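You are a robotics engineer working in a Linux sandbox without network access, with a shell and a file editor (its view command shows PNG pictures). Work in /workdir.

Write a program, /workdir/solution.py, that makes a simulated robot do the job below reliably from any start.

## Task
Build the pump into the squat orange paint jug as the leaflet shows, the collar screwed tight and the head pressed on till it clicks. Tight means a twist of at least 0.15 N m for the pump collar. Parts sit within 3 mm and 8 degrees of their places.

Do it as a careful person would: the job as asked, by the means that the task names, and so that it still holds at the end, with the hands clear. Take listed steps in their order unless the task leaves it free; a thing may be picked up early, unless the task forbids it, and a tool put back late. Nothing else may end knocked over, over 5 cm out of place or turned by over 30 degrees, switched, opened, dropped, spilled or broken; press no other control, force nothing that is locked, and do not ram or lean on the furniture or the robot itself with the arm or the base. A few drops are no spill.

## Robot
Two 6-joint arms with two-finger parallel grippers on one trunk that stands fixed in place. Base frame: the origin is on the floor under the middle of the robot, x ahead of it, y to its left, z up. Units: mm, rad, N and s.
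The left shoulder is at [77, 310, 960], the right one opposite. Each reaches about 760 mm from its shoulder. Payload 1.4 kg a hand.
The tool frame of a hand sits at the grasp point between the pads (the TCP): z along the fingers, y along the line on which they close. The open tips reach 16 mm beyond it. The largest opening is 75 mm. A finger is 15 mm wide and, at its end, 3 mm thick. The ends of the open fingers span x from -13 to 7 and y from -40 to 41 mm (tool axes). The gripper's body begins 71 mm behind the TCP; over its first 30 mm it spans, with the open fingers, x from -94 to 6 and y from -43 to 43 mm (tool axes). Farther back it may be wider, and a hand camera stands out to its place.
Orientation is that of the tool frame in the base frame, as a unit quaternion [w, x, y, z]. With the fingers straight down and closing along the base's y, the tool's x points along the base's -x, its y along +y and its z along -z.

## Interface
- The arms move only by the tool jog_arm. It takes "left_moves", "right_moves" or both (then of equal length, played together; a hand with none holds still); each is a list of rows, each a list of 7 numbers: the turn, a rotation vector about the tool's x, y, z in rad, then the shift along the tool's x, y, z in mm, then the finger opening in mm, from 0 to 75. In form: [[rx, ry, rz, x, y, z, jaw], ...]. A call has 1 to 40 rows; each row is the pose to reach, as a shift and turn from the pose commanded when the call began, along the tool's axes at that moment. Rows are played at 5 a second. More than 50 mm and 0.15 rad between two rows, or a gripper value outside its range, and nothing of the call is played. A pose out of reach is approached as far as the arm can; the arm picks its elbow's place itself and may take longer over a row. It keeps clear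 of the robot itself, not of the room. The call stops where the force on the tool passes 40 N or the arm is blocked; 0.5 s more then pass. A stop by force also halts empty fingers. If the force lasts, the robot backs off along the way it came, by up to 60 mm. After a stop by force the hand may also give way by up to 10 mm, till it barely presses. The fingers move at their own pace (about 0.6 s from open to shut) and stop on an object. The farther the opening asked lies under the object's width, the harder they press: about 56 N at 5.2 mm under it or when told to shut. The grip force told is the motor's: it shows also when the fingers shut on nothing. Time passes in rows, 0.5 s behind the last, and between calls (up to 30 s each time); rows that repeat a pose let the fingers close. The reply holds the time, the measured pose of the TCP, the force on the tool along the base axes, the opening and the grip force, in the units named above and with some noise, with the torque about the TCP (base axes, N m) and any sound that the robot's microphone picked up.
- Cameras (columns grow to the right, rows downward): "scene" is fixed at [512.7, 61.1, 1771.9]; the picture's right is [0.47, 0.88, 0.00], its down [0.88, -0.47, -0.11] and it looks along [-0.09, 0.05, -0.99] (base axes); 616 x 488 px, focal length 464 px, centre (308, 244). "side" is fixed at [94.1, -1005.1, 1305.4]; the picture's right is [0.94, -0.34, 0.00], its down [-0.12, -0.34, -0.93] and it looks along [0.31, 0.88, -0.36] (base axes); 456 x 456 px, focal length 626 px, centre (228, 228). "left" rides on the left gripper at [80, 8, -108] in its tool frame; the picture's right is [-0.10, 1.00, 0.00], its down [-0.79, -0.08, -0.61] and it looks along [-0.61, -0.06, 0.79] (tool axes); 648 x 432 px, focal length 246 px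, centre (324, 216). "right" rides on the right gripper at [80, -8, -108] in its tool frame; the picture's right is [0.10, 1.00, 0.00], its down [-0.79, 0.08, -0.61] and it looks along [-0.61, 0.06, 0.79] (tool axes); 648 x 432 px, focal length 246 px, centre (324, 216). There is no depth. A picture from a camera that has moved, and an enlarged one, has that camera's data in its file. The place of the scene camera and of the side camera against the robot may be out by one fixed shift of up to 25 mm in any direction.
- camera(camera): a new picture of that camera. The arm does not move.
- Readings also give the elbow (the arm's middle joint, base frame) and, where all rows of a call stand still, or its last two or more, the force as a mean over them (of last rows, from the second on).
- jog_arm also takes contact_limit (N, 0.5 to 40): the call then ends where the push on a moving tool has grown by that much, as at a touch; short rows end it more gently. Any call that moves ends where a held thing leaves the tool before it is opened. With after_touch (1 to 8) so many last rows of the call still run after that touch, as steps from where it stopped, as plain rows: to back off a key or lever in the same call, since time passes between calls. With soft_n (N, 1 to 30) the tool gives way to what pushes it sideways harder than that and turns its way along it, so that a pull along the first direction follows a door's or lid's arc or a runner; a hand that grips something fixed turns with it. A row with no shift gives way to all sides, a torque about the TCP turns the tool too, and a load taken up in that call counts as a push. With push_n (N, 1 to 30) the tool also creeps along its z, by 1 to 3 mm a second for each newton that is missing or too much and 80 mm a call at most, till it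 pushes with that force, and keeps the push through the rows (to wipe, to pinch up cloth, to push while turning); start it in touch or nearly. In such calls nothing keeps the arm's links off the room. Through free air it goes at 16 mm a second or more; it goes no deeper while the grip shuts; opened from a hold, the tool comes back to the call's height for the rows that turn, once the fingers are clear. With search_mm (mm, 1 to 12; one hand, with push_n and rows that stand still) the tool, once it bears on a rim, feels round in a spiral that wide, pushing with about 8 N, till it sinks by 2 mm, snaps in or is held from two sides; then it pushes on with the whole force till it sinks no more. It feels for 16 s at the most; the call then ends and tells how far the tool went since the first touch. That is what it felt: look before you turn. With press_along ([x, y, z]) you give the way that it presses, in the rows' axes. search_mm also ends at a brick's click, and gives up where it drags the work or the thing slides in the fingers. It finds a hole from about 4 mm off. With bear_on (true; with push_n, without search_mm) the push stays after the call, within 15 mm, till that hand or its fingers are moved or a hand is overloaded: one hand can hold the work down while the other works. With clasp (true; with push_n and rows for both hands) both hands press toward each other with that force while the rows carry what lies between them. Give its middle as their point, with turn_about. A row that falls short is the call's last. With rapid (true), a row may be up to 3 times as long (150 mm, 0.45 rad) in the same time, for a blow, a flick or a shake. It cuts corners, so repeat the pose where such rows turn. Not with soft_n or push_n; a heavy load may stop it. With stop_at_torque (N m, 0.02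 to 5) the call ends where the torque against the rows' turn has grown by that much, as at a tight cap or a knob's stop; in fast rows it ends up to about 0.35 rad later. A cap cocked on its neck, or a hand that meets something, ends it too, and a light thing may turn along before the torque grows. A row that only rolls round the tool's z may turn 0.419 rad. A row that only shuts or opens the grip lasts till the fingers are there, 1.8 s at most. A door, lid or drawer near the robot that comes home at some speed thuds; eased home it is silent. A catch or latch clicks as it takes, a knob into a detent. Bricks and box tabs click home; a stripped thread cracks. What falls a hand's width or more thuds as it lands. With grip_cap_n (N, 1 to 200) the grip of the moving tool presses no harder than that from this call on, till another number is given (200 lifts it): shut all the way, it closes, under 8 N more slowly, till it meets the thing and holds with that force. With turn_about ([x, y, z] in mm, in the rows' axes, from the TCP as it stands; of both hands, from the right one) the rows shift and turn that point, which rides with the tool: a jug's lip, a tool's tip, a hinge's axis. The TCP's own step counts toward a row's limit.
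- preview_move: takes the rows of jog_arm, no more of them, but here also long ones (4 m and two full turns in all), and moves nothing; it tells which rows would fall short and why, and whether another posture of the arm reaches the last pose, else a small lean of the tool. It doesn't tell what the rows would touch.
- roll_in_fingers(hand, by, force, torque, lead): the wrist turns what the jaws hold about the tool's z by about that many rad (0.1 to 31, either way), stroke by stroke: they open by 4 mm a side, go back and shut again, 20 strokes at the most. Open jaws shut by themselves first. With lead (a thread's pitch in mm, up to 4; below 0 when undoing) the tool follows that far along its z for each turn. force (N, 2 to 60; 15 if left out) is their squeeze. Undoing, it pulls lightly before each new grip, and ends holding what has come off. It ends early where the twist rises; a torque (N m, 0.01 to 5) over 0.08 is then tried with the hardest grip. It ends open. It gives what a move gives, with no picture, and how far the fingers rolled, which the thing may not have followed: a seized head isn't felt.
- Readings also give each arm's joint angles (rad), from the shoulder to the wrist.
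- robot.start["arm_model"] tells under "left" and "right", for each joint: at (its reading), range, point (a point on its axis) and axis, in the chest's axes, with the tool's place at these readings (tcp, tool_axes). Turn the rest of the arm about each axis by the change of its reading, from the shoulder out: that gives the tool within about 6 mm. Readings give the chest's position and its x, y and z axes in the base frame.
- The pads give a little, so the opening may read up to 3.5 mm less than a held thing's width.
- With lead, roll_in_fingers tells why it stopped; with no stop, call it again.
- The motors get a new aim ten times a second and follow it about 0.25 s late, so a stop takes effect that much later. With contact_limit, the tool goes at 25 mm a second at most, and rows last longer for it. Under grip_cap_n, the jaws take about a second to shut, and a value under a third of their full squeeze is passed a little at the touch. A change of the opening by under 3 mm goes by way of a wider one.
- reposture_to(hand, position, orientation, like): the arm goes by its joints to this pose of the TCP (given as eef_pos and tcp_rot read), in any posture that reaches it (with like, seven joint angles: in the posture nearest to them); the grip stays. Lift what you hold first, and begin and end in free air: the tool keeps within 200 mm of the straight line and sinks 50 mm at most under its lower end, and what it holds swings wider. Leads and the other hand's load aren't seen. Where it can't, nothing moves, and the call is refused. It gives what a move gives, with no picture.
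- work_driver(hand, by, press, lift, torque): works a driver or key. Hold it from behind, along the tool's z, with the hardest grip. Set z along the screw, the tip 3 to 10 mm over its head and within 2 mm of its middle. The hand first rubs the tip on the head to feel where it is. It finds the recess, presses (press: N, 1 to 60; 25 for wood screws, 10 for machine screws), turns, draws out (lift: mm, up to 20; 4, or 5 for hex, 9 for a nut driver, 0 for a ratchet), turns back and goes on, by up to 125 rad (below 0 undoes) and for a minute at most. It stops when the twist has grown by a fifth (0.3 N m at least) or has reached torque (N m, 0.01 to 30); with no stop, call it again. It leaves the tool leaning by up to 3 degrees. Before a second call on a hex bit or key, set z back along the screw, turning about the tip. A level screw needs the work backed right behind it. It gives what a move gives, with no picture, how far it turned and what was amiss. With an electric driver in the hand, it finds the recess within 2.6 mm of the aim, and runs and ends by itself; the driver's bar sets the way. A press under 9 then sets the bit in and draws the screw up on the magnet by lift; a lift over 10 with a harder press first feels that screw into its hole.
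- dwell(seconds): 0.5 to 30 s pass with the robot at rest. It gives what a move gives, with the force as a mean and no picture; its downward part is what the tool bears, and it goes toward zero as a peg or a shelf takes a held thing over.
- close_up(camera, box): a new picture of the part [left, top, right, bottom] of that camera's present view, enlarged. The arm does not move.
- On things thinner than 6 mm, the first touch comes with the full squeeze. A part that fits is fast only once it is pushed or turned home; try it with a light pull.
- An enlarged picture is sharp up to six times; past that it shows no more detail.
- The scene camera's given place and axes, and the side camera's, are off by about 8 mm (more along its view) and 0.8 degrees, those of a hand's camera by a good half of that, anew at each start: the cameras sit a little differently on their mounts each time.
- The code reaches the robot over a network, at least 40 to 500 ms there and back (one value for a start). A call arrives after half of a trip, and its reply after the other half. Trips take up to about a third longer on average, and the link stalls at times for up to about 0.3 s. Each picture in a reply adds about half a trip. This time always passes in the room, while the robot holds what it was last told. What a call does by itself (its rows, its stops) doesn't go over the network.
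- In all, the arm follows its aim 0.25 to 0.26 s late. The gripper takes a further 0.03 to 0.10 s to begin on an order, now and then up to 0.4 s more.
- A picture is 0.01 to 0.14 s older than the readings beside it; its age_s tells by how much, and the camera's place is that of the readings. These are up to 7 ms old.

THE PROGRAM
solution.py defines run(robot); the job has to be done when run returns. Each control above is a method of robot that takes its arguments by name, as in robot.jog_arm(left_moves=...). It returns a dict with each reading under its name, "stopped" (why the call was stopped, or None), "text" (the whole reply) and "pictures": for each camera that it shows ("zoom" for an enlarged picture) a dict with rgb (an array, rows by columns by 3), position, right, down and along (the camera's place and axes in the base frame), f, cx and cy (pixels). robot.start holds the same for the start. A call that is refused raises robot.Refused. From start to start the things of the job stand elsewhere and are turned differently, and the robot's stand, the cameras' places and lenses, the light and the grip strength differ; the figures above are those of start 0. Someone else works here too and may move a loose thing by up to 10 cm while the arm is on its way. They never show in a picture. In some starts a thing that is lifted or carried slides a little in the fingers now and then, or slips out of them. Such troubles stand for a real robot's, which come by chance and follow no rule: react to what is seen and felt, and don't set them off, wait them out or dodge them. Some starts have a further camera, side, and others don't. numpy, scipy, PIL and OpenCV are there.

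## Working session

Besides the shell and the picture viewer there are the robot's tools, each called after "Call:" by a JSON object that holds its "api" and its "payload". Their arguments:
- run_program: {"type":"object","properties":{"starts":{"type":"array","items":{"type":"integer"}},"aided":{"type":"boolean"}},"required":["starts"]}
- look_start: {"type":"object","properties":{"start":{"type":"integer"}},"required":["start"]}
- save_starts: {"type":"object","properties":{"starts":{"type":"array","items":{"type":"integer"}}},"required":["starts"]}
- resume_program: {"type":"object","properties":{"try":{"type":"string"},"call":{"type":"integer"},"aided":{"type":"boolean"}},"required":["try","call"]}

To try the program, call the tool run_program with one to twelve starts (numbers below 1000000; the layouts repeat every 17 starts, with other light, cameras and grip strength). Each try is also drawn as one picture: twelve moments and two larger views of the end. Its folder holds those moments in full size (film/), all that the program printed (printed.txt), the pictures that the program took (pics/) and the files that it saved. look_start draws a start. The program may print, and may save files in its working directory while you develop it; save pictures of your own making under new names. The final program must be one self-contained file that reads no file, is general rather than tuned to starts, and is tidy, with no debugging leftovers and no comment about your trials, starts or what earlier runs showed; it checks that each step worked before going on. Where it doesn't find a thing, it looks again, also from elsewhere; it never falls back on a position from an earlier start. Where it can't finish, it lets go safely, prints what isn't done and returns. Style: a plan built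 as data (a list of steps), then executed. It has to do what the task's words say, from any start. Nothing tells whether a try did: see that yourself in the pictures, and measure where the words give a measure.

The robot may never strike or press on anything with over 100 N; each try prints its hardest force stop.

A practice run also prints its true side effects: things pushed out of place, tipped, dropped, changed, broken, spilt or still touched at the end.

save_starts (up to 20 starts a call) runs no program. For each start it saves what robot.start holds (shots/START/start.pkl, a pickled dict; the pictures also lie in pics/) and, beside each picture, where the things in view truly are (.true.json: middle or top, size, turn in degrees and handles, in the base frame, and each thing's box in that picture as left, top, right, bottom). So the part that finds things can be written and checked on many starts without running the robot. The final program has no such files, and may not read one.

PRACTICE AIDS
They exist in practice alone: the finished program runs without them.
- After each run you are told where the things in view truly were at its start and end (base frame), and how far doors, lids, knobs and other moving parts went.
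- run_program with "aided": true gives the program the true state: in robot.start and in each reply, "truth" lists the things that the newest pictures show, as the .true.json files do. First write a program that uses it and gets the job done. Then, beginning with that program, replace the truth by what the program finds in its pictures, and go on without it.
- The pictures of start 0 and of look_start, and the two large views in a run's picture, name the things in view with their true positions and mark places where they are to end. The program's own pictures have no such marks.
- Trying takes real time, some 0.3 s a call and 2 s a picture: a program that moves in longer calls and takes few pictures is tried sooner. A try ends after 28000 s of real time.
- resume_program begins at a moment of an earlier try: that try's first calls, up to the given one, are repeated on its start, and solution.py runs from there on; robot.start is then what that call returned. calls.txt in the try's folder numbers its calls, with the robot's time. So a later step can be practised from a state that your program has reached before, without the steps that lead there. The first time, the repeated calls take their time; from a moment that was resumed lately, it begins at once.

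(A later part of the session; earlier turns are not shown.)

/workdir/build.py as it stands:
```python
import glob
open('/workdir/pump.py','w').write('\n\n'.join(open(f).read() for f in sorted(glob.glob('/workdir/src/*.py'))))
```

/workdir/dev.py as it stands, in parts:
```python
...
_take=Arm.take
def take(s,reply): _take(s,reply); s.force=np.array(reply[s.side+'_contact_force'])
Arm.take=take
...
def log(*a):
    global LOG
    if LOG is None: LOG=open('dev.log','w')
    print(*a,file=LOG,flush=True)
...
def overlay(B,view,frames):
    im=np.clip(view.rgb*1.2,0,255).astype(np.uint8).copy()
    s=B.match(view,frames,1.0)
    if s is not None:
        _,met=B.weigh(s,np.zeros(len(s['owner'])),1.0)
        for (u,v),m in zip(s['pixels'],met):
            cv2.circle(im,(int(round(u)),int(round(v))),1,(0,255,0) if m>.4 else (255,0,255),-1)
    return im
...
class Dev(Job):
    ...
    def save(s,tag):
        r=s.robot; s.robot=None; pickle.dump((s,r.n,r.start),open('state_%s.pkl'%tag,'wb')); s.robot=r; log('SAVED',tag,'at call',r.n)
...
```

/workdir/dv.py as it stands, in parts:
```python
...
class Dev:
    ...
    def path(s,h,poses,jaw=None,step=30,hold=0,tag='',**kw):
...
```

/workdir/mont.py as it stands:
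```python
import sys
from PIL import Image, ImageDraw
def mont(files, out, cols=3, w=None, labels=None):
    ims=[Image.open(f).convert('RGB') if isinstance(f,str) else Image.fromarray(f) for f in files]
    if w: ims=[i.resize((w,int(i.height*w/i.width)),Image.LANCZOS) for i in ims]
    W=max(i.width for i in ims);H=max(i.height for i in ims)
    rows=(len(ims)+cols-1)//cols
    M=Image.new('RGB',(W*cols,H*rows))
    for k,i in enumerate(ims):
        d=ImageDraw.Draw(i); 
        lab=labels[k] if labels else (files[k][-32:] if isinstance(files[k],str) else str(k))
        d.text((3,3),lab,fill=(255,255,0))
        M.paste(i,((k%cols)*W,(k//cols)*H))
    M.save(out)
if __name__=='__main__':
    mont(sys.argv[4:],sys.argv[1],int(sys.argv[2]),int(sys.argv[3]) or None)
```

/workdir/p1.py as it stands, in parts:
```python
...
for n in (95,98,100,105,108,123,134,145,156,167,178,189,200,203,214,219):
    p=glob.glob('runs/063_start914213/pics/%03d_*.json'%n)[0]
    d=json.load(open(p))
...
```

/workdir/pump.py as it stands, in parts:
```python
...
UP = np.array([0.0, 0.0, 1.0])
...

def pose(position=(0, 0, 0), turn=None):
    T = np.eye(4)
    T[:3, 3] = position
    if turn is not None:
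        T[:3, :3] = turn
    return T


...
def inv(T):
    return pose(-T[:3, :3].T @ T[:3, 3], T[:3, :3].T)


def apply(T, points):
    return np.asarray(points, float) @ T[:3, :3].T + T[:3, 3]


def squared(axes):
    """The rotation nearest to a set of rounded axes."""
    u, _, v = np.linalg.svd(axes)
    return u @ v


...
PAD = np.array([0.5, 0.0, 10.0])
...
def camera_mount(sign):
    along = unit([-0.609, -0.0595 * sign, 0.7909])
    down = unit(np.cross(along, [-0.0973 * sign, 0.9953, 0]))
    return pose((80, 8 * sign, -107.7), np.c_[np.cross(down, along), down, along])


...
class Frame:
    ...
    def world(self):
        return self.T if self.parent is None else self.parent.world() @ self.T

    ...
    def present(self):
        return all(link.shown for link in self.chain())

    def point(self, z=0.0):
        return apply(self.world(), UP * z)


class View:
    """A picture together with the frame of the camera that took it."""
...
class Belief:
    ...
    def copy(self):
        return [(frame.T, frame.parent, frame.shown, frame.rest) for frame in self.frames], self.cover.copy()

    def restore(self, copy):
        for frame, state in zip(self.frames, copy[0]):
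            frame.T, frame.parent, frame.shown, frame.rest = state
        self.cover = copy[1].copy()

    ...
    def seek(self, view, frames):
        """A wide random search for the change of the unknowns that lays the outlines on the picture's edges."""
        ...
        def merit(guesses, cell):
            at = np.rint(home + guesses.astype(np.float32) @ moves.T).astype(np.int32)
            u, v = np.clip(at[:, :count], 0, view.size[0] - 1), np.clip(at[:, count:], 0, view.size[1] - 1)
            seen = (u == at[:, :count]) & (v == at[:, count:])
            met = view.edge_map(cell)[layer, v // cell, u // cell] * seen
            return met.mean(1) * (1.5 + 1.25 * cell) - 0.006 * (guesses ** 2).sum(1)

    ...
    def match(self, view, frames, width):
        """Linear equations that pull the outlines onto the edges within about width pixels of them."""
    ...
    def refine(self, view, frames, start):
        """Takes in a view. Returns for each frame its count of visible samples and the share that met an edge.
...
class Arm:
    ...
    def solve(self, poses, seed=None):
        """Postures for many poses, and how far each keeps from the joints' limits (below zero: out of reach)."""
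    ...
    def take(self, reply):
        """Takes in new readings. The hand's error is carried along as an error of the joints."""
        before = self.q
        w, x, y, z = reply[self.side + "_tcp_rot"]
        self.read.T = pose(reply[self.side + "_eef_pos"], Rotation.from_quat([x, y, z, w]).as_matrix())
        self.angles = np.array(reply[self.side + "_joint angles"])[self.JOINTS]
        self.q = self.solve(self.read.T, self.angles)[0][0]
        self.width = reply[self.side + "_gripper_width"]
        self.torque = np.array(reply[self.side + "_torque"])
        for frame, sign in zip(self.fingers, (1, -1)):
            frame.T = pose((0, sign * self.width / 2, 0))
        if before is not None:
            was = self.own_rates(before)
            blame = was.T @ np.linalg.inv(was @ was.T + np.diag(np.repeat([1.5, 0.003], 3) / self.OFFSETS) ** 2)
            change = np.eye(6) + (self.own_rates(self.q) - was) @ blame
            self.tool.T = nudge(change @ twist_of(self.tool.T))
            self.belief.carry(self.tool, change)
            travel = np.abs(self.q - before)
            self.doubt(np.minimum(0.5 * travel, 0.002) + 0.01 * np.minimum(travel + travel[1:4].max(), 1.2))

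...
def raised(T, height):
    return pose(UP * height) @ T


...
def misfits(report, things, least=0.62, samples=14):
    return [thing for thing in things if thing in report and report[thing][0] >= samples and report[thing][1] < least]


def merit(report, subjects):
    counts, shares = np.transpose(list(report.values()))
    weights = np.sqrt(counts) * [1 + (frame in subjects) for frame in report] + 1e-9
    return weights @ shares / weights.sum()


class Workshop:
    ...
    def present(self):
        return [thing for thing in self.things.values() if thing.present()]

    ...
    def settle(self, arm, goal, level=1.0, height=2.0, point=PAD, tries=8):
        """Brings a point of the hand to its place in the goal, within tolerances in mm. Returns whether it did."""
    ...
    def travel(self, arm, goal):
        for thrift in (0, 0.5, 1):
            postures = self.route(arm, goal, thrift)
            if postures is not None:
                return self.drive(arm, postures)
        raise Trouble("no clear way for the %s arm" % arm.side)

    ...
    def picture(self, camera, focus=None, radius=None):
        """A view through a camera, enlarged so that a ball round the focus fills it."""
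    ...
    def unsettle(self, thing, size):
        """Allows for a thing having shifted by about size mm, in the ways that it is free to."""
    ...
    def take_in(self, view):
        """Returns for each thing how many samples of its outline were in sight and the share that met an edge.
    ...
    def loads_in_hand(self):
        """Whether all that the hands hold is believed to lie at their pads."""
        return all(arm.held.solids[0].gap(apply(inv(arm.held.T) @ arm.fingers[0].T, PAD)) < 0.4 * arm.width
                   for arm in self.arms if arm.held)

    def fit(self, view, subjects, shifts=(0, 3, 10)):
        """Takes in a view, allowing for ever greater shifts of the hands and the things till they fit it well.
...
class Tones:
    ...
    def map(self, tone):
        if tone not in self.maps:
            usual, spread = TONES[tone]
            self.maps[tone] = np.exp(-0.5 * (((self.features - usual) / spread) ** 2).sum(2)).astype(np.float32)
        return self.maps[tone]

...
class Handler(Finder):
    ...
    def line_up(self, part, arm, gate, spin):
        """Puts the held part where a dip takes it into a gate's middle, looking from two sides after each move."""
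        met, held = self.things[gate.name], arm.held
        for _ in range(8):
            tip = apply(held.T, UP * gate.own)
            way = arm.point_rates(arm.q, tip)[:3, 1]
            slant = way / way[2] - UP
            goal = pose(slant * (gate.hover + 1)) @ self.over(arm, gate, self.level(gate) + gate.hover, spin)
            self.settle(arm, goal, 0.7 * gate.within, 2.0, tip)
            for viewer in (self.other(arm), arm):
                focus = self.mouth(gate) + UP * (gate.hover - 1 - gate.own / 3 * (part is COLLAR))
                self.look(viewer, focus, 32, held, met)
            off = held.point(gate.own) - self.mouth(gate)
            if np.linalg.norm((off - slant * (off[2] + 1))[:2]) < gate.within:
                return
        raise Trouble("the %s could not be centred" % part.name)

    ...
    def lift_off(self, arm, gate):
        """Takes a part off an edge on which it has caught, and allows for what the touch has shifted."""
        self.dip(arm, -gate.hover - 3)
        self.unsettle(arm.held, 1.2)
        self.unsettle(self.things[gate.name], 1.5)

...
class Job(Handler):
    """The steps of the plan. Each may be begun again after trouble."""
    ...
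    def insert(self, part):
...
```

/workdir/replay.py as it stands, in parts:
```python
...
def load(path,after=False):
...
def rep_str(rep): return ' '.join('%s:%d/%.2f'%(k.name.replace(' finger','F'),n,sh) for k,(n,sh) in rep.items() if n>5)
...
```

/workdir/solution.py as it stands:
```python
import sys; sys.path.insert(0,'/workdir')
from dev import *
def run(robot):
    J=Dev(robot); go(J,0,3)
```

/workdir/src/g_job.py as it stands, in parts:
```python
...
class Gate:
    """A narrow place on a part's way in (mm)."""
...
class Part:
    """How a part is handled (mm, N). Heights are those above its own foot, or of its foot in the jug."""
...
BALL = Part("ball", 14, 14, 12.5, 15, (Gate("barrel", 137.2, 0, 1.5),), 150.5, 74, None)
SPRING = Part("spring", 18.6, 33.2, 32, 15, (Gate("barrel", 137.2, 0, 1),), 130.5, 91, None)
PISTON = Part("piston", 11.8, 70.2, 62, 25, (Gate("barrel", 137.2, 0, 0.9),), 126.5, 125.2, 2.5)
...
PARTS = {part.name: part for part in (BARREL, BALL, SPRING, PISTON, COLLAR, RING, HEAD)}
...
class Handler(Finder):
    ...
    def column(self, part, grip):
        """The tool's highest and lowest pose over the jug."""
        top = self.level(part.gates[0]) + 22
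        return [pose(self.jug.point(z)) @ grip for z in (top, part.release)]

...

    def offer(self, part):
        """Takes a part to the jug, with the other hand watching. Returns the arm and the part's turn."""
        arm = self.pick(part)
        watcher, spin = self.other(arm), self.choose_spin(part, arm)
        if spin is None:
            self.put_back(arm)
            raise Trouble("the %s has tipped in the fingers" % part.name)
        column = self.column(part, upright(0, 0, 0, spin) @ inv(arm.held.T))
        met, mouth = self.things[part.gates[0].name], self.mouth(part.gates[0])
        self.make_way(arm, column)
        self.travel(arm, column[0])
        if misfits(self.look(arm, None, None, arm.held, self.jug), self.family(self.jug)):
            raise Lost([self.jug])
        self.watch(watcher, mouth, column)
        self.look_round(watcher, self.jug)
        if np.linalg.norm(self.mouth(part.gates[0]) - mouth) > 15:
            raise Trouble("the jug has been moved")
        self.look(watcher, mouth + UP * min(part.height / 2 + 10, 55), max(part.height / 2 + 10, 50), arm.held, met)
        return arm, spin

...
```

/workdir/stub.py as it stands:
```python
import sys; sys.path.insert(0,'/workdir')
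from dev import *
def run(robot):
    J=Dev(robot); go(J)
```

```bash
cd /workdir; cp pump.py solution.py; cat > p2.py <<'E'
from replay import *
import json
R='runs/063_start914213/pics/'
def pic(n):
    p=glob.glob(R+'%03d_*.json'%n)[0]; d=json.load(open(p)); d['rgb']=np.array(Image.open(p[:-4]+'png').convert('RGB')); return d
def move(J,a,d):
    C=pose(d['position'],squared(np.transpose([d['right'],d['down'],d['along']])))
    T=C@inv(camera_mount(a.sign)); q=a.solve(T)[0][0]; x,y,z,w=Rotation.from_matrix(T[:3,:3]).as_quat()
    before=a.q
    a.take({a.side+'_tcp_rot':[w,x,y,z],a.side+'_eef_pos':T[:3,3],a.side+'_joint angles':np.insert(q,2,0),a.side+'_gripper_width':a.width,a.side+'_torque':[0,0,0],a.side+'_contact_force':[0,0,0]})
    if a.held: J.unsettle(a.held,min(.3+3*np.abs(a.q-before).max(),2))
def begin():
    J,v,d=load('runs/064_start914213/p041.pkl',True)
    for a in J.arms: a.q=a.solve(a.read.T)[0][0]; a.width=2*a.fingers[0].T[1,3]
    return J
if __name__=='__main__':
  for seed in range(3):
    J=begin(); J.belief.random=np.random.default_rng(seed); L,Rr=J.arms; sp=J.things['spring']; ims=[]
    print('pad in spring',apply(inv(sp.T),PAD))
    for n,a,subj in ((108,Rr,[sp,J.jug]),(110,L,[J.jug]),(111,L,[sp,J.things['barrel']]),(122,L,[sp,J.things['barrel']]),(123,Rr,[sp,J.things['barrel']]),(133,L,[sp,J.things['barrel']]),(134,Rr,[sp,J.things['barrel']])):
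        d=pic(n); move(J,a,d)
        if n in(122,133): move(J,Rr,pic(n+1))
        v=View(a.camera,d); rep=J.fit(v,subj)
        print(n,'pad in spring',apply(inv(sp.T),PAD),'foot over mouth',sp.point()-J.things['barrel'].point(137.2),rep_str(rep))
        if seed==0: Image.fromarray(overlay(J.belief,v,[f for f in J.belief.frames if f.present() and f.solids])).save('v/r%d.png'%n); ims.append('v/r%d.png'%n)
    if seed==0: mont('v/a.png',3,560,ims[:1]+ims[2:]) if False else os.system('python3 mont.py v/a.png 3 560 '+' '.join(ims[:1]+ims[2:]))
E
python3 p2.py; sed -n '/class Coil/,/^class /p' src/a_geom.py
cat > p3.py <<'E'
import glob,re,numpy as np,collections
out=collections.defaultdict(list);n=collections.Counter()
for r in sorted(glob.glob('/workdir/runs/0[3-6]*')):
    if r.split('/')[-1][:3] in ('030','031','032','035','038','041','042','044','046','049','054','055','056','057','058','059'): continue
    try: L=open(r+'/dev.log').read().splitlines()
    except: continue
    part=None;last={}
    for l in L:
        if l.startswith('GRIP'): part=l.split()[1]; n[part]+=1
        m=re.match(r'(p\d+) (#\d+) .*held \[([^\]]*)\]',l)
        if m:
            t=np.array(m.group(3).split(),float)
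            last[m.group(2)]=(part,m.group(1),t)
    for c,(part,p,t) in last.items():
        if np.linalg.norm(t[:3])>4.5: out[part].append((r.split('/')[-1],p,t[[0,2,4]].tolist()))
for k,v in out.items():
    print(k,n[k],len(v))
    for x in v[:14]: print('   ',*x)
E
python3 p3.py
```

```text
pad in spring [ 0.8 -0.2 32.8]
108 pad in spring [ 0.4  0.  32.3] foot over mouth [-6.3  2.4 22.1] jug:68/0.97 barrel:139/0.93 spring:63/0.75 piston:12/0.95 board:161/0.97 rightF:71/0.86 rightF:73/0.96
110 pad in spring [ 0.6 -0.  32.4] foot over mouth [-5.3  2.8 21.7] jug:90/0.97 barrel:60/0.89 spring:22/0.89 collar:102/0.94 ring:44/0.93 head:62/0.91 board:33/0.94 block:76/0.89 leftF:74/0.99 leftF:72/0.97 rightF:16/0.94
111 pad in spring [ 0.6 -0.  32.4] foot over mouth [-5.8  2.7 21.5] jug:92/0.92 barrel:305/0.95 spring:180/0.76 leftF:144/0.91 rightF:65/0.96
122 pad in spring [ 1.1 -0.1 32.1] foot over mouth [ 5.2  3.9 10.2] jug:184/0.95 barrel:362/0.90 spring:191/0.83 leftF:91/0.90 rightF:37/0.94
123 pad in spring [ 1.4 -0.3 32.5] foot over mouth [ 5.7  3.1 10.1] jug:133/0.80 barrel:520/0.92 spring:189/0.88 rightF:8/0.54
133 pad in spring [ 1.7 -0.3 32.2] foot over mouth [6.1 2.  9.7] jug:184/0.95 barrel:383/0.91 spring:193/0.79 leftF:89/0.90 rightF:40/0.98
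134 pad in spring [ 1.8 -0.4 32.2] foot over mouth [ 6.1  2.3 10. ] jug:125/0.81 barrel:523/0.93 spring:193/0.89 rightF:11/0.59
pad in spring [ 0.8 -0.2 32.8]
108 pad in spring [-0.1  0.1 32.2] foot over mouth [-7.   2.1 22.3] jug:68/0.97 barrel:140/0.94 spring:63/0.77 piston:12/0.95 board:162/0.96 rightF:71/0.86 rightF:73/0.96
110 pad in spring [ 0.4  0.  32.3] foot over mouth [-5.7  2.7 21.8] jug:90/0.96 barrel:60/0.89 spring:22/0.89 collar:102/0.94 ring:44/0.92 head:62/0.91 board:33/0.95 block:76/0.89 leftF:74/0.99 leftF:72/0.97 rightF:16/0.94
111 pad in spring [ 0.5  0.  32.3] foot over mouth [-6.   2.6 21.5] jug:93/0.92 barrel:305/0.95 spring:179/0.76 leftF:144/0.91 rightF:65/0.97
122 pad in spring [ 1.  -0.1 32. ] foot over mouth [ 5.1  3.9 10.3] jug:184/0.95 barrel:362/0.90 spring:190/0.83 leftF:91/0.90 rightF:37/0.94
123 pad in spring [ 1.4 -0.2 32.5] foot over mouth [ 5.7  3.1 10.1] jug:133/0.80 barrel:521/0.92 spring:189/0.87 rightF:8/0.54
133 pad in spring [ 1.7 -0.3 32.2] foot over mouth [6.2 2.  9.7] jug:184/0.95 barrel:385/0.91 spring:193/0.79 leftF:89/0.90 rightF:40/0.98
134 pad in spring [ 1.7 -0.4 32.2] foot over mouth [ 6.1  2.3 10. ] jug:125/0.81 barrel:524/0.93 spring:195/0.88 rightF:11/0.60
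pad in spring [ 0.8 -0.2 32.8]
108 pad in spring [ 0.6 -0.  34.9] foot over mouth [-3.4  3.5 19.6] jug:68/0.97 barrel:140/0.93 spring:64/0.76 piston:12/0.95 board:161/0.96 rightF:71/0.86 rightF:73/0.96
110 pad in spring [-0.3  0.1 34.7] foot over mouth [-4.5  3.1 19.5] jug:90/0.97 barrel:60/0.89 spring:22/0.91 collar:102/0.94 ring:44/0.92 head:62/0.91 board:34/0.94 block:76/0.90 leftF:74/0.99 leftF:72/0.97 rightF:16/0.97
111 pad in spring [ 1.1 -0.1 35. ] foot over mouth [-4.5  4.6 18.6] jug:94/0.95 barrel:307/0.95 spring:195/0.88 leftF:144/0.91 rightF:66/0.97
122 pad in spring [ 1.3 -0.2 34.8] foot over mouth [4.6 4.8 7.5] jug:184/0.95 barrel:363/0.91 spring:202/0.83 leftF:91/0.90 rightF:38/0.96
123 pad in spring [ 1.8 -0.5 35.8] foot over mouth [5.4 3.  6.7] jug:120/0.93 barrel:527/0.92 spring:209/0.88 rightF:8/0.54
133 pad in spring [ 2.3 -0.6 35.4] foot over mouth [6.2 1.6 6.3] jug:151/0.93 barrel:416/0.92 spring:208/0.80 leftF:89/0.90 rightF:39/0.98
134 pad in spring [ 2.3 -0.6 35.6] foot over mouth [6.  2.4 6.6] jug:112/0.93 barrel:531/0.93 spring:214/0.87 rightF:12/0.58
class Coil(Lathe):
    """A spring about z whose wire ends toward -y and has the given heights at the given turns; from afar a cylinder."""

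    def __init__(self, radius, wire, turns, heights):
        outer, top = radius + wire, heights[-1] + wire
        super().__init__([(0, 0), (outer - 0.2, 0, True), (outer - 0.2, top - 0.6, True), (0, top - 0.6)])
        self.radius, self.wire, self.turns, self.heights = radius, wire, turns, heights
        self.core = rod(UP * 2 * wire, UP * (top - 2 * wire), radius - wire)

    def wire_at(self, turns):
        out = np.c_[np.sin(2 * np.pi * turns), -np.cos(2 * np.pi * turns), 0 * turns]
        return self.radius * out + np.interp(turns, self.turns, self.heights)[:, None] * UP, out

    def outline(self, eye, spacing):
        """The two end turns, a few points on the turns between them, and the tips of the turns at the limbs."""
        if spacing > 2 * self.wire:
            return super().outline(eye, spacing)
        step, count, found = spacing / (2 * np.pi * self.radius), self.turns[-1], []
        end, body = np.arange(0, 1, step), np.arange(1, count - 1, 8 * step)
        for turns, side in ((np.r_[end, body], -1), (np.r_[body, count - 1 + end], 1)):
            wire = self.wire_at(turns)[0]
            tangents = unit(self.wire_at(turns + 1e-3)[0] - wire)
            normals = unit(np.cross(tangents, eye - wire))
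            normals *= side * np.sign(normals[:, 2:])
            found.append((wire + self.wire * normals, tangents, normals))
        aside = np.arccos(min(self.radius / np.hypot(eye[0], eye[1]), 1))
        limbs = (np.arctan2(eye[0], -eye[1]) + np.array([aside, -aside])) / (2 * np.pi) % 1
        wire, out = self.wire_at((limbs[:, None] + np.arange(count)).ravel())
        for rise in (-0.36, -0.12, 0.12, 0.36):
            found.append((wire + self.wire * (0.85 * out + rise * UP), 0 * out + UP, out))
        return tuple(np.concatenate(x) for x in zip(*found))

    def hides(self, eye, points):
        return self.core.hides(eye, points)


class Hull:
spring 132 17
    034_start2003 p037 [-3.0, 4.0, 1.3]
    034_start2004 p038 [2.8, -4.8, 0.6]
    037_start4008 p037 [-1.6, 6.8, 3.0]
    037_start4008 p038 [2.6, -5.1, -0.5]
    039_start4022 p042 [-3.0, 4.0, 3.4]
    040_start4027 p045 [-10.6, -0.4, 8.2]
    043_start4038 p051 [-3.5, 3.9, 7.5]
    043_start4040 p047 [5.9, 4.2, -2.8]
    043_start4043 p038 [-3.4, 4.7, 0.3]
    043_start4043 p039 [2.7, -5.0, 0.2]
    045_start4053 p038 [-2.8, 4.1, 1.1]
    045_start4053 p039 [2.5, -5.0, -0.3]
    045_start4055 p040 [0.4, 6.0, 1.9]
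    047_start4070 p039 [-2.7, 3.7, 2.1]
head 126 2
    037_start4013 p132 [-1.1, 6.1, -1.7]
    037_start4013 p135 [-1.5, 4.9, -10.4]
barrel 131 8
    040_start4034 p016 [-6.8, -10.6, -1.1]
    040_start4034 p018 [7.8, 10.6, 0.7]
    051_start4169 p012 [-4.0, 5.8, -1.4]
    051_start4169 p013 [3.8, -5.1, 2.7]
    051_start640020 p013 [5.0, -7.5, 1.0]
    052_start416435 p033 [0.6, -4.8, 0.9]
    052_start416435 p036 [-0.7, 5.5, -0.6]
    052_start710974 p047 [0.6, -6.0, -0.9]
ring 133 2
    040_start4036 p101 [3.4, 3.5, 4.5]
    050_start700019 p120 [2.8, -4.6, -0.2]
ball 133 25
    043_start4044 p031 [-5.6, 8.0, -1.5]
    043_start4044 p032 [5.3, -8.0, 1.4]
    045_start4040 p033 [-5.8, 7.4, 0.0]
    045_start4040 p058 [0.8, -7.5, -0.0]
    045_start4040 p072 [6.3, 14.0, 0.0]
    045_start4040 p077 [6.8, 14.6, 0.0]
    045_start4040 p081 [0.4, -6.8, -0.0]
    045_start4040 p082 [4.4, 1.1, 0.0]
    045_start4040 p091 [-3.9, -3.6, -0.0]
    045_start4040 p105 [-5.6, -0.1, 0.0]
    045_start4040 p124 [0.4, -10.1, -0.0]
    045_start4040 p140 [-11.3, -17.7, -0.0]
    045_start4040 p142 [-1.5, 10.1, 0.0]
    045_start4040 p149 [0.1, 7.8, 0.0]
piston 131 1
    052_start710974 p082 [5.5, 2.1, -1.7]
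```

View /workdir/v/a.png

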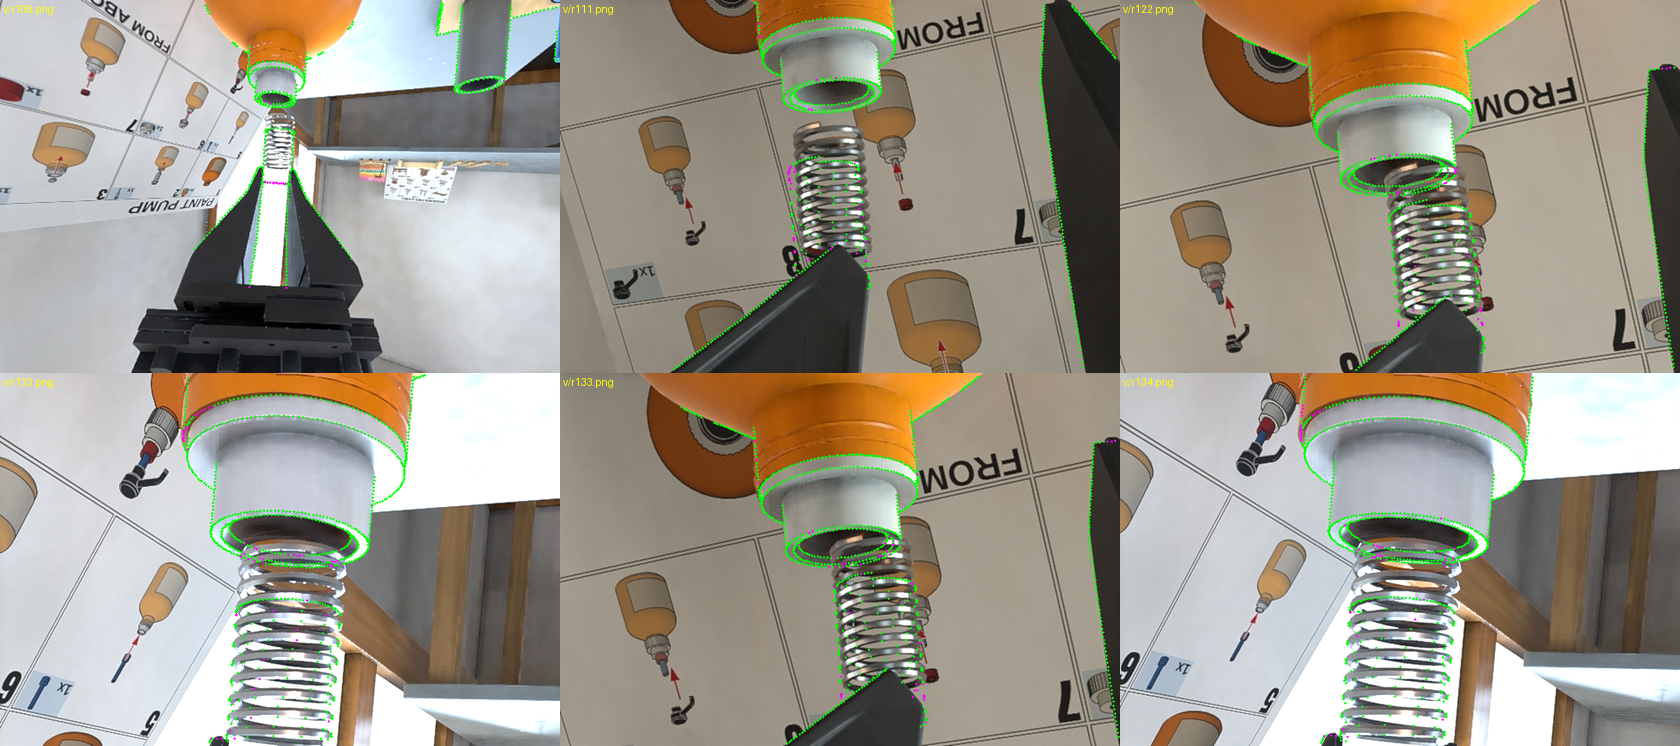

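```bash
cd /workdir; nproc; cat > p4.py <<'E'
import os; os.environ['OMP_NUM_THREADS']=os.environ['OPENBLAS_NUM_THREADS']='1'
from replay import *
import re, multiprocessing as mp
cv2.setNumThreads(1)
jobs=[]
for r in sorted(glob.glob('/workdir/runs/0[4-6]*')):
    try: L=open(r+'/dev.log').read().splitlines()
    except: continue
    on=False
    for l in L:
        if l.startswith('GRIP'): on=l.split()[1]=='spring'
        m=re.match(r'(p\d+) (#\d+) .*held \[',l)
        if on and m:
            if os.path.exists(r+'/'+m.group(1)+'.pkl'): jobs.append(r+'/'+m.group(1)+'.pkl')
            break
def one(p):
    try: J,v,d=load(p)
    except Exception as e: return p,None
    sp=J.things['spring']; z0=apply(inv(sp.T),PAD)[2]
    J.unsettle(sp,1.5); b=J.belief.copy(); out=[]
    for k in np.arange(-3,3.1):
        J.belief.restore(b); sp.T=sp.T@pose(-UP*k*3.27)
        rep=J.take_in(v); out.append((apply(inv(sp.T),PAD)[2]-z0,rep[sp][1],rep[sp][0],merit(rep,[sp])))
    return p,np.array(out)
if __name__=='__main__':
    print(len(jobs))
    with mp.Pool(os.cpu_count()) as P: res=P.map(one,jobs)
    pickle.dump(res,open('v/res.pkl','wb'))
E
time python3 p4.py; cat > p5.py <<'E'
import pickle,numpy as np
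np.set_printoptions(precision=2,suppress=True,linewidth=170)
res=[(p,o) for p,o in pickle.load(open('v/res.pkl','rb')) if o is not None]
print(len(res)); M=[]
for p,o in res:
    right=np.abs(o[:,0])<1.7
    m=(o[right,1].max() if right.any() else 0)-(o[~right,1].max() if (~right).any() else 0); M.append(m)
    if m<0.03: print(p[14:],'%.2f'%m,o[:,0].round(1),o[:,1])
print(np.percentile(M,[0,5,10,25,50,75]))
E
python3 p5.py
```

```text
2
116
116
040_start4027/p043.pkl -0.16 [-9.2 -5.9 -1.5  0.5  0.   6.4  9.8] [0.9  0.73 0.67 0.74 0.71 0.67 0.64]
043_start4040/p037.pkl -0.01 [-8.5 -1.8 -1.7 -1.7 -1.7  7.7 11.2] [0.66 0.93 0.93 0.93 0.93 0.71 0.69]
045_start4055/p039.pkl -0.02 [-7.5 -0.5 -0.5 -0.5  3.1  3.1  6.8] [0.75 0.88 0.89 0.89 0.91 0.91 0.81]
047_start4073/p041.pkl 0.03 [-9.2 -0.1  0.3  0.5 -0.1  0.5  6.3] [0.84 0.87 0.82 0.84 0.87 0.86 0.71]
050_start700019/p041.pkl 0.01 [-10.1  -0.1  -0.    0.    0.1   0.1   6. ] [0.8  0.8  0.81 0.81 0.81 0.81 0.72]
051_start805005/p039.pkl 0.00 [-8.  -4.6  1.5  1.6  1.9  4.9  8.1] [0.76 0.8  0.89 0.88 0.89 0.8  0.77]
[-0.16  0.03  0.07  0.11  0.13  0.17]
real	1m20.710s
user	2m31.379s
sys	0m1.061s
```

```bash
cd /workdir; cat > p6.py <<'E'
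import os; os.environ['OMP_NUM_THREADS']=os.environ['OPENBLAS_NUM_THREADS']='1'
from replay import *
import re, multiprocessing as mp
cv2.setNumThreads(1)
jobs=[]
for r in sorted(glob.glob('/workdir/runs/05[012]*'))[::int(sys.argv[1])]:
    L=open(r+'/dev.log').read().splitlines()
    part=None
    for l in L:
        if l.startswith('GRIP'): part=l.split()[1]; seq={}
        m=re.match(r'(p\d+) (#\d+) .*held \[',l)
        if part and m:
            seq.setdefault(m.group(2),r+'/'+m.group(1)+'.pkl')
            if len(seq)==5:
                if len(sys.argv)<3 or part in sys.argv[2:]: jobs.extend((part,list(seq.values()),d) for d in (6,10))
                part=None
def follow(J,path):
    d=pickle.load(open(path,'rb')); fr=J.belief.frames; st=d['copy'][0]
    for a in J.arms:
        T=st[fr.index(a.read)][0]; w=2*st[fr.index(a.fingers[0])][0][1,3]; q=a.solve(T)[0][0]; x,y,z,ww=Rotation.from_matrix(T[:3,:3]).as_quat()
        a.take({a.side+'_tcp_rot':[ww,x,y,z],a.side+'_eef_pos':T[:3,3],a.side+'_joint angles':np.insert(q,2,0),a.side+'_gripper_width':w,a.side+'_torque':[0,0,0],a.side+'_contact_force':[0,0,0]})
    cam=next(f for f in fr if f.name==d['cam'])
    return View(cam,dict(rgb=cv2.imdecode(d['jpg'],1),f=d['f'],cx=d['centre'][0]+.5,cy=d['centre'][1]+.5))
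def one(job):
    name,seq,dz=job; part=PARTS[name]
    J,v,d=load(seq[4]); th=J.things[name]; good=th.T
    J,v,d=load(seq[1])
    for a in J.arms: a.q=a.solve(a.read.T)[0][0]; a.width=2*a.fingers[0].T[1,3]
    th.T=inv(th.parent.world())@raised(th.world(),dz); met=J.things[part.gates[0].name]; out=[]
    for p,sub in zip(seq[1:4],([th,J.jug],[J.jug],[th,met])):
        try: J.fit(follow(J,p),sub)
        except Lost: out.append(-1); continue
        out.append(np.linalg.norm(th.T[:3,3]-good[:3,3]))
    return name,dz,seq[1],out
if __name__=='__main__':
    print(len(jobs))
    with mp.Pool(2) as P: res=P.map(one,jobs,4)
    for n in PARTS:
        for dz in (6,10):
            e=np.array([o for a,b,_,o in res if a==n and b==dz])
            if len(e): print(n,dz,'wide ok',(np.abs(e[:,0]-1)<1.5).sum(),'final',e[:,2].round(1))
E
time python3 p6.py 3
```

```text
170
barrel 6 wide ok 11 final [ 0.1  0.   0.   0.   0.1  0.  11.4  0.1  0.   0.1  0.   0. ]
barrel 10 wide ok 7 final [10.9  0.   0.1  0.   6.1  0.1  0.4  0.1  8.7 11.1 10.3  0.1]
ball 6 wide ok 4 final [7.4 0.3 6.8 0.  0.2 8.2 5.9 0.8 0.1 7.1 7.8 6. ]
ball 10 wide ok 0 final [ 7.6  1.  13.1  9.4  0.8  8.4  0.2 13.   8.6 10.4 13.5  7.3]
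spring 6 wide ok 3 final [0.6 1.8 1.1 2.9 1.1 2.5 7.  1.1 1.2 0.2 1.5 0.3]
spring 10 wide ok 1 final [15.7  9.9  1.3  0.5  0.9  2.   7.1  0.3  1.9  0.6  0.7 13.1]
piston 6 wide ok 10 final [0.  0.1 0.  0.  0.  0.1 0.1 0.1 0.1 0.1 0.2 5.5]
piston 10 wide ok 7 final [1.8 0.  0.1 0.1 4.3 0.1 0.1 0.1 4.3 0.1 3.  1.1]
collar 6 wide ok 10 final [0.1 0.2 0.3 0.1 3.8 3.1 0.3 0.3 0.1 1.3 0.2 0.1]
collar 10 wide ok 10 final [0.3 0.2 0.3 0.1 4.1 0.  0.3 0.3 0.1 2.  0.3 0.1]
ring 6 wide ok 11 final [0.1 0.2 0.3 1.2 1.6 0.2 0.5 0.2 0.  0.1 0.9 0. ]
ring 10 wide ok 4 final [ 0.1 14.4 13.1  0.4  1.6  0.2 14.4  0.2 13.7  0.1 10.2  0.1]
head 6 wide ok 13 final [0.4 0.  0.1 0.1 0.  0.1 0.1 0.1 0.1 0.  0.1 0.1 0. ]
head 10 wide ok 11 final [0.2 0.  0.1 0.1 0.1 0.  6.1 0.2 0.  0.  0.1 1.5 0. ]
real	0m58.623s
user	1m50.038s
sys	0m1.682s
```

```bash
cd /workdir; cp -r src src_old8; cat ed.py; python3 - <<'E'
from ed import *
import inspect
s=open('src/g_job.py').read()
old='''    def offer(self, part):
'''
new='''    def follow_slide(self, part, arm):
        """Looks how far a carried part has slid down in the fingers, in steps of one coil of the spring."""
        held, frames = arm.held, [arm.held, *arm.fingers]
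        view = self.picture(arm.camera, held.point(part.grip - min(part.height / 2, 25)), 42)
        before = after = self.belief.copy()
        best = 0.6
        for coils in (0, 1, 2, 3, -1):
            self.belief.restore(before)
            held.T = held.T @ pose(-UP * 3.3 * coils)
            share = self.belief.refine(view, frames, self.belief.seek(view, frames))[held][1]
            if share > best + 0.03 and self.loads_in_hand():
                best, after = share, self.belief.copy()
        self.belief.restore(after)

    def offer(self, part):
'''
assert s.count(old)==1; s=s.replace(old,new)
old='''        self.travel(arm, column[0])
        if misfits('''
assert s.count(old)==1; s=s.replace(old,'''        self.travel(arm, column[0])
        self.follow_slide(part, arm)
        if misfits(''')
old='SPRING = Part("spring", 18.6, 33.2, 32, 15, (Gate("barrel", 137.2, 0, 1),), 130.5, 91, None)'
assert s.count(old)==1; s=s.replace(old,old.replace(' 32,',' 28,').replace('130.5','134.5'))
open('src/g_job.py','w').write(s)
E
python3 build.py; cat > p7.py <<'E'
import os; os.environ['OMP_NUM_THREADS']=os.environ['OPENBLAS_NUM_THREADS']='1'
from replay import *
import re, multiprocessing as mp
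cv2.setNumThreads(1)
jobs=[]
for r in sorted(glob.glob('/workdir/runs/05[012]*')+glob.glob('/workdir/runs/047*'))[::int(sys.argv[1])]:
    L=open(r+'/dev.log').read().splitlines()
    part=None
    for l in L:
        if l.startswith('GRIP'): part=l.split()[1]; seq={}
        m=re.match(r'(p\d+) (#\d+) .*held \[',l)
        if part and m:
            seq.setdefault(m.group(2),r+'/'+m.group(1)+'.pkl')
            if len(seq)==6:
                if len(sys.argv)<3 or part in sys.argv[2:]: jobs.extend((part,list(seq.values()),d) for d in (0,9))
                part=None
def one(job):
    name,seq,dz=job; part=PARTS[name]
    J,v,d=load(seq[5],True); th=J.things[name]; good=th.T
    J,v,d=load(seq[1]); first=th.T
    J,v,d=load(seq[0])
    for a in J.arms: a.width=2*a.fingers[0].T[1,3]
    arm=next(a for a in J.arms if a.held)
    J.unsettle(th,2); th.T=th.T@pose(UP*dz); J.picture=lambda *a:v
    J.follow_slide(part,arm)
    P=lambda T: apply(T,UP*part.grip)
    return name,dz,seq[0],[np.linalg.norm(P(th.T)-P(good)),np.linalg.norm(P(first)-P(good))]
if __name__=='__main__':
    print(len(jobs))
    with mp.Pool(2) as P: res=P.map(one,jobs,4)
    for n in PARTS:
        for dz in (0,9):
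            e=np.array([o for a,b,_,o in res if a==n and b==dz])
            if len(e): print(n,dz,len(e),'new',np.percentile(e[:,0],[50,90,100]),'old',np.percentile(e[:,1],[50,90,100]),[(p[14:-4],np.round(o,1).tolist()) for a,b,p,o in res if a==n and b==dz and o[0]>3 and o[0]>o[1]+1][:5])
E
time python3 p7.py 1
```

```text
def sub(path,old,new):
    path='/workdir/src/'+path if '/' not in path and not path.startswith(('dev','replay')) else path
    s=open(path).read()
    assert s.count(old)==1,(path,old[:60],s.count(old))
    open(path,'w').write(s.replace(old,new))
def cut(path,start,end,new):
    path='/workdir/src/'+path if '/' not in path and not path.startswith(('dev','replay')) else path
    s=open(path).read()
    assert s.count(start)==1,(path,start,s.count(start))
    i=s.index(start); j=s.index(end,i+1)
    open(path,'w').write(s[:i]+new+s[j:])
664
barrel 0 48 new [0.7 1.3 3.4] old [0.7 1.4 6.5] []
barrel 9 48 new [0.8 1.7 9.7] old [0.7 1.4 6.5] [('051_start640020/p012', [9.7, 1.1]), ('051_start805005/p011', [5.9, 0.5])]
ball 0 48 new [ 0.7  1.3 53.7] old [ 0.6  1.5 53.7] []
ball 9 48 new [ 1.3  1.7 54. ] old [ 0.6  1.5 53.7] []
spring 0 47 new [1.2 2.1 3.5] old [1.2 2.1 2.8] [('047_start4068/p039', [3.5, 2.2])]
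spring 9 47 new [1.2 2.2 3. ] old [1.2 2.1 2.8] []
piston 0 47 new [1.1 1.9 5.8] old [0.8 1.7 5.8] []
piston 9 47 new [1.1 1.9 5.8] old [0.8 1.7 5.8] []
collar 0 47 new [1.  1.8 2.2] old [1.  1.9 2.5] []
collar 9 47 new [1.1 1.9 2.3] old [1.  1.9 2.5] []
ring 0 47 new [1.3 1.9 3.2] old [1.2 2.  3.3] []
ring 9 47 new [1.6 2.3 3.7] old [1.2 2.  3.3] []
head 0 48 new [0.7 1.6 2.7] old [0.7 1.6 2.7] []
head 9 48 new [ 0.7  1.7 11.2] old [0.7 1.6 2.7] [('052_start786239/p112', [11.2, 1.1])]
real	3m19.677s
user	6m24.487s
sys	0m6.441s
```

```bash
cd /workdir; cat runs/0[3-6]*/dev.log | grep -c "settle . True"; grep -H "settle . False" runs/03[347]*/dev.log runs/039*/dev.log runs/04[0357]*/dev.log runs/05[012]*/dev.log runs/060*/dev.log | sed 's/runs.//; s/.dev.log: *//' | cut -c1-140 > /tmp/f.txt; wc -l /tmp/f.txt; python3 - <<'E'
import re,numpy as np
for l in open('/tmp/f.txt'):
    m=re.search(r'left \[([^\]]*)\]',l); v=np.array(m.group(1).split(),float)
    if v[2]>2.2 or np.hypot(*v[:2])>2.5: print(l.strip())
E
```

```text
10122
33 /tmp/f.txt
033_start1026#259 settle r False calls 8 from [0.2 0.7 4.8] left [0.4 0.6 2.6] tol 1.0 1.0
043_start4048#380 settle r False calls 8 from [ 0.8 -0.4  0.6] left [0.4 1.  2.6] tol 0.6 2.0
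047_start4066#291 settle r False calls 8 from [ 0.3  3.4 12.5] left [ 0.1 -0.4  3.1] tol 0.6 2.0
051_start4152#235 settle r False calls 8 from [-1.4 -1.6  0.1] left [ 2.9 -0.1  5.5] tol 1.2 2
051_start4186#365 settle r False calls 8 from [-1.2  0.1  2.6] left [1.3 0.5 3.9] tol 1.0 1.0
060_start5015#245 settle r False calls 8 from [ 0.7 -1.6  1.6] left [ 1.8 -0.2  3.8] tol 1.2 2
```

```bash
cd /workdir; python3 - <<'E'
from ed import *
sub('g_job.py','''            self.settle(arm, goal, 0.7 * gate.within, 2.0, tip)
''','''            if not self.settle(arm, goal, 0.7 * gate.within, 2.0, tip) and arm.tool.point()[2] > goal[2, 3] + 2.5:
                self.lift_off(arm, gate)
                self.follow_slide(part, arm)
''')
E
python3 build.py; awk 'length>120' pump.py; cat >> dev.py <<'E'
def _slide(s,part,arm):
    th=arm.held; a=apply(inv(th.T),PAD); t=time.process_time(); Job.follow_slide(s,part,arm)
    log('SLIDE',part.name,'#%d'%s.robot.n,a,'->',apply(inv(th.T),PAD),'%.1fs'%(time.process_time()-t))
Dev.follow_slide=_slide
_lu=Dev.line_up
def _line_up(s,part,arm,gate,spin):
    _lu(s,part,arm,gate,spin)
    if gate is part.gates[0]: log('HOLD',part.name,apply(inv(arm.held.T),PAD))
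Dev.line_up=_line_up
E
cp stub.py solution.py
```

```text
(no output)
```

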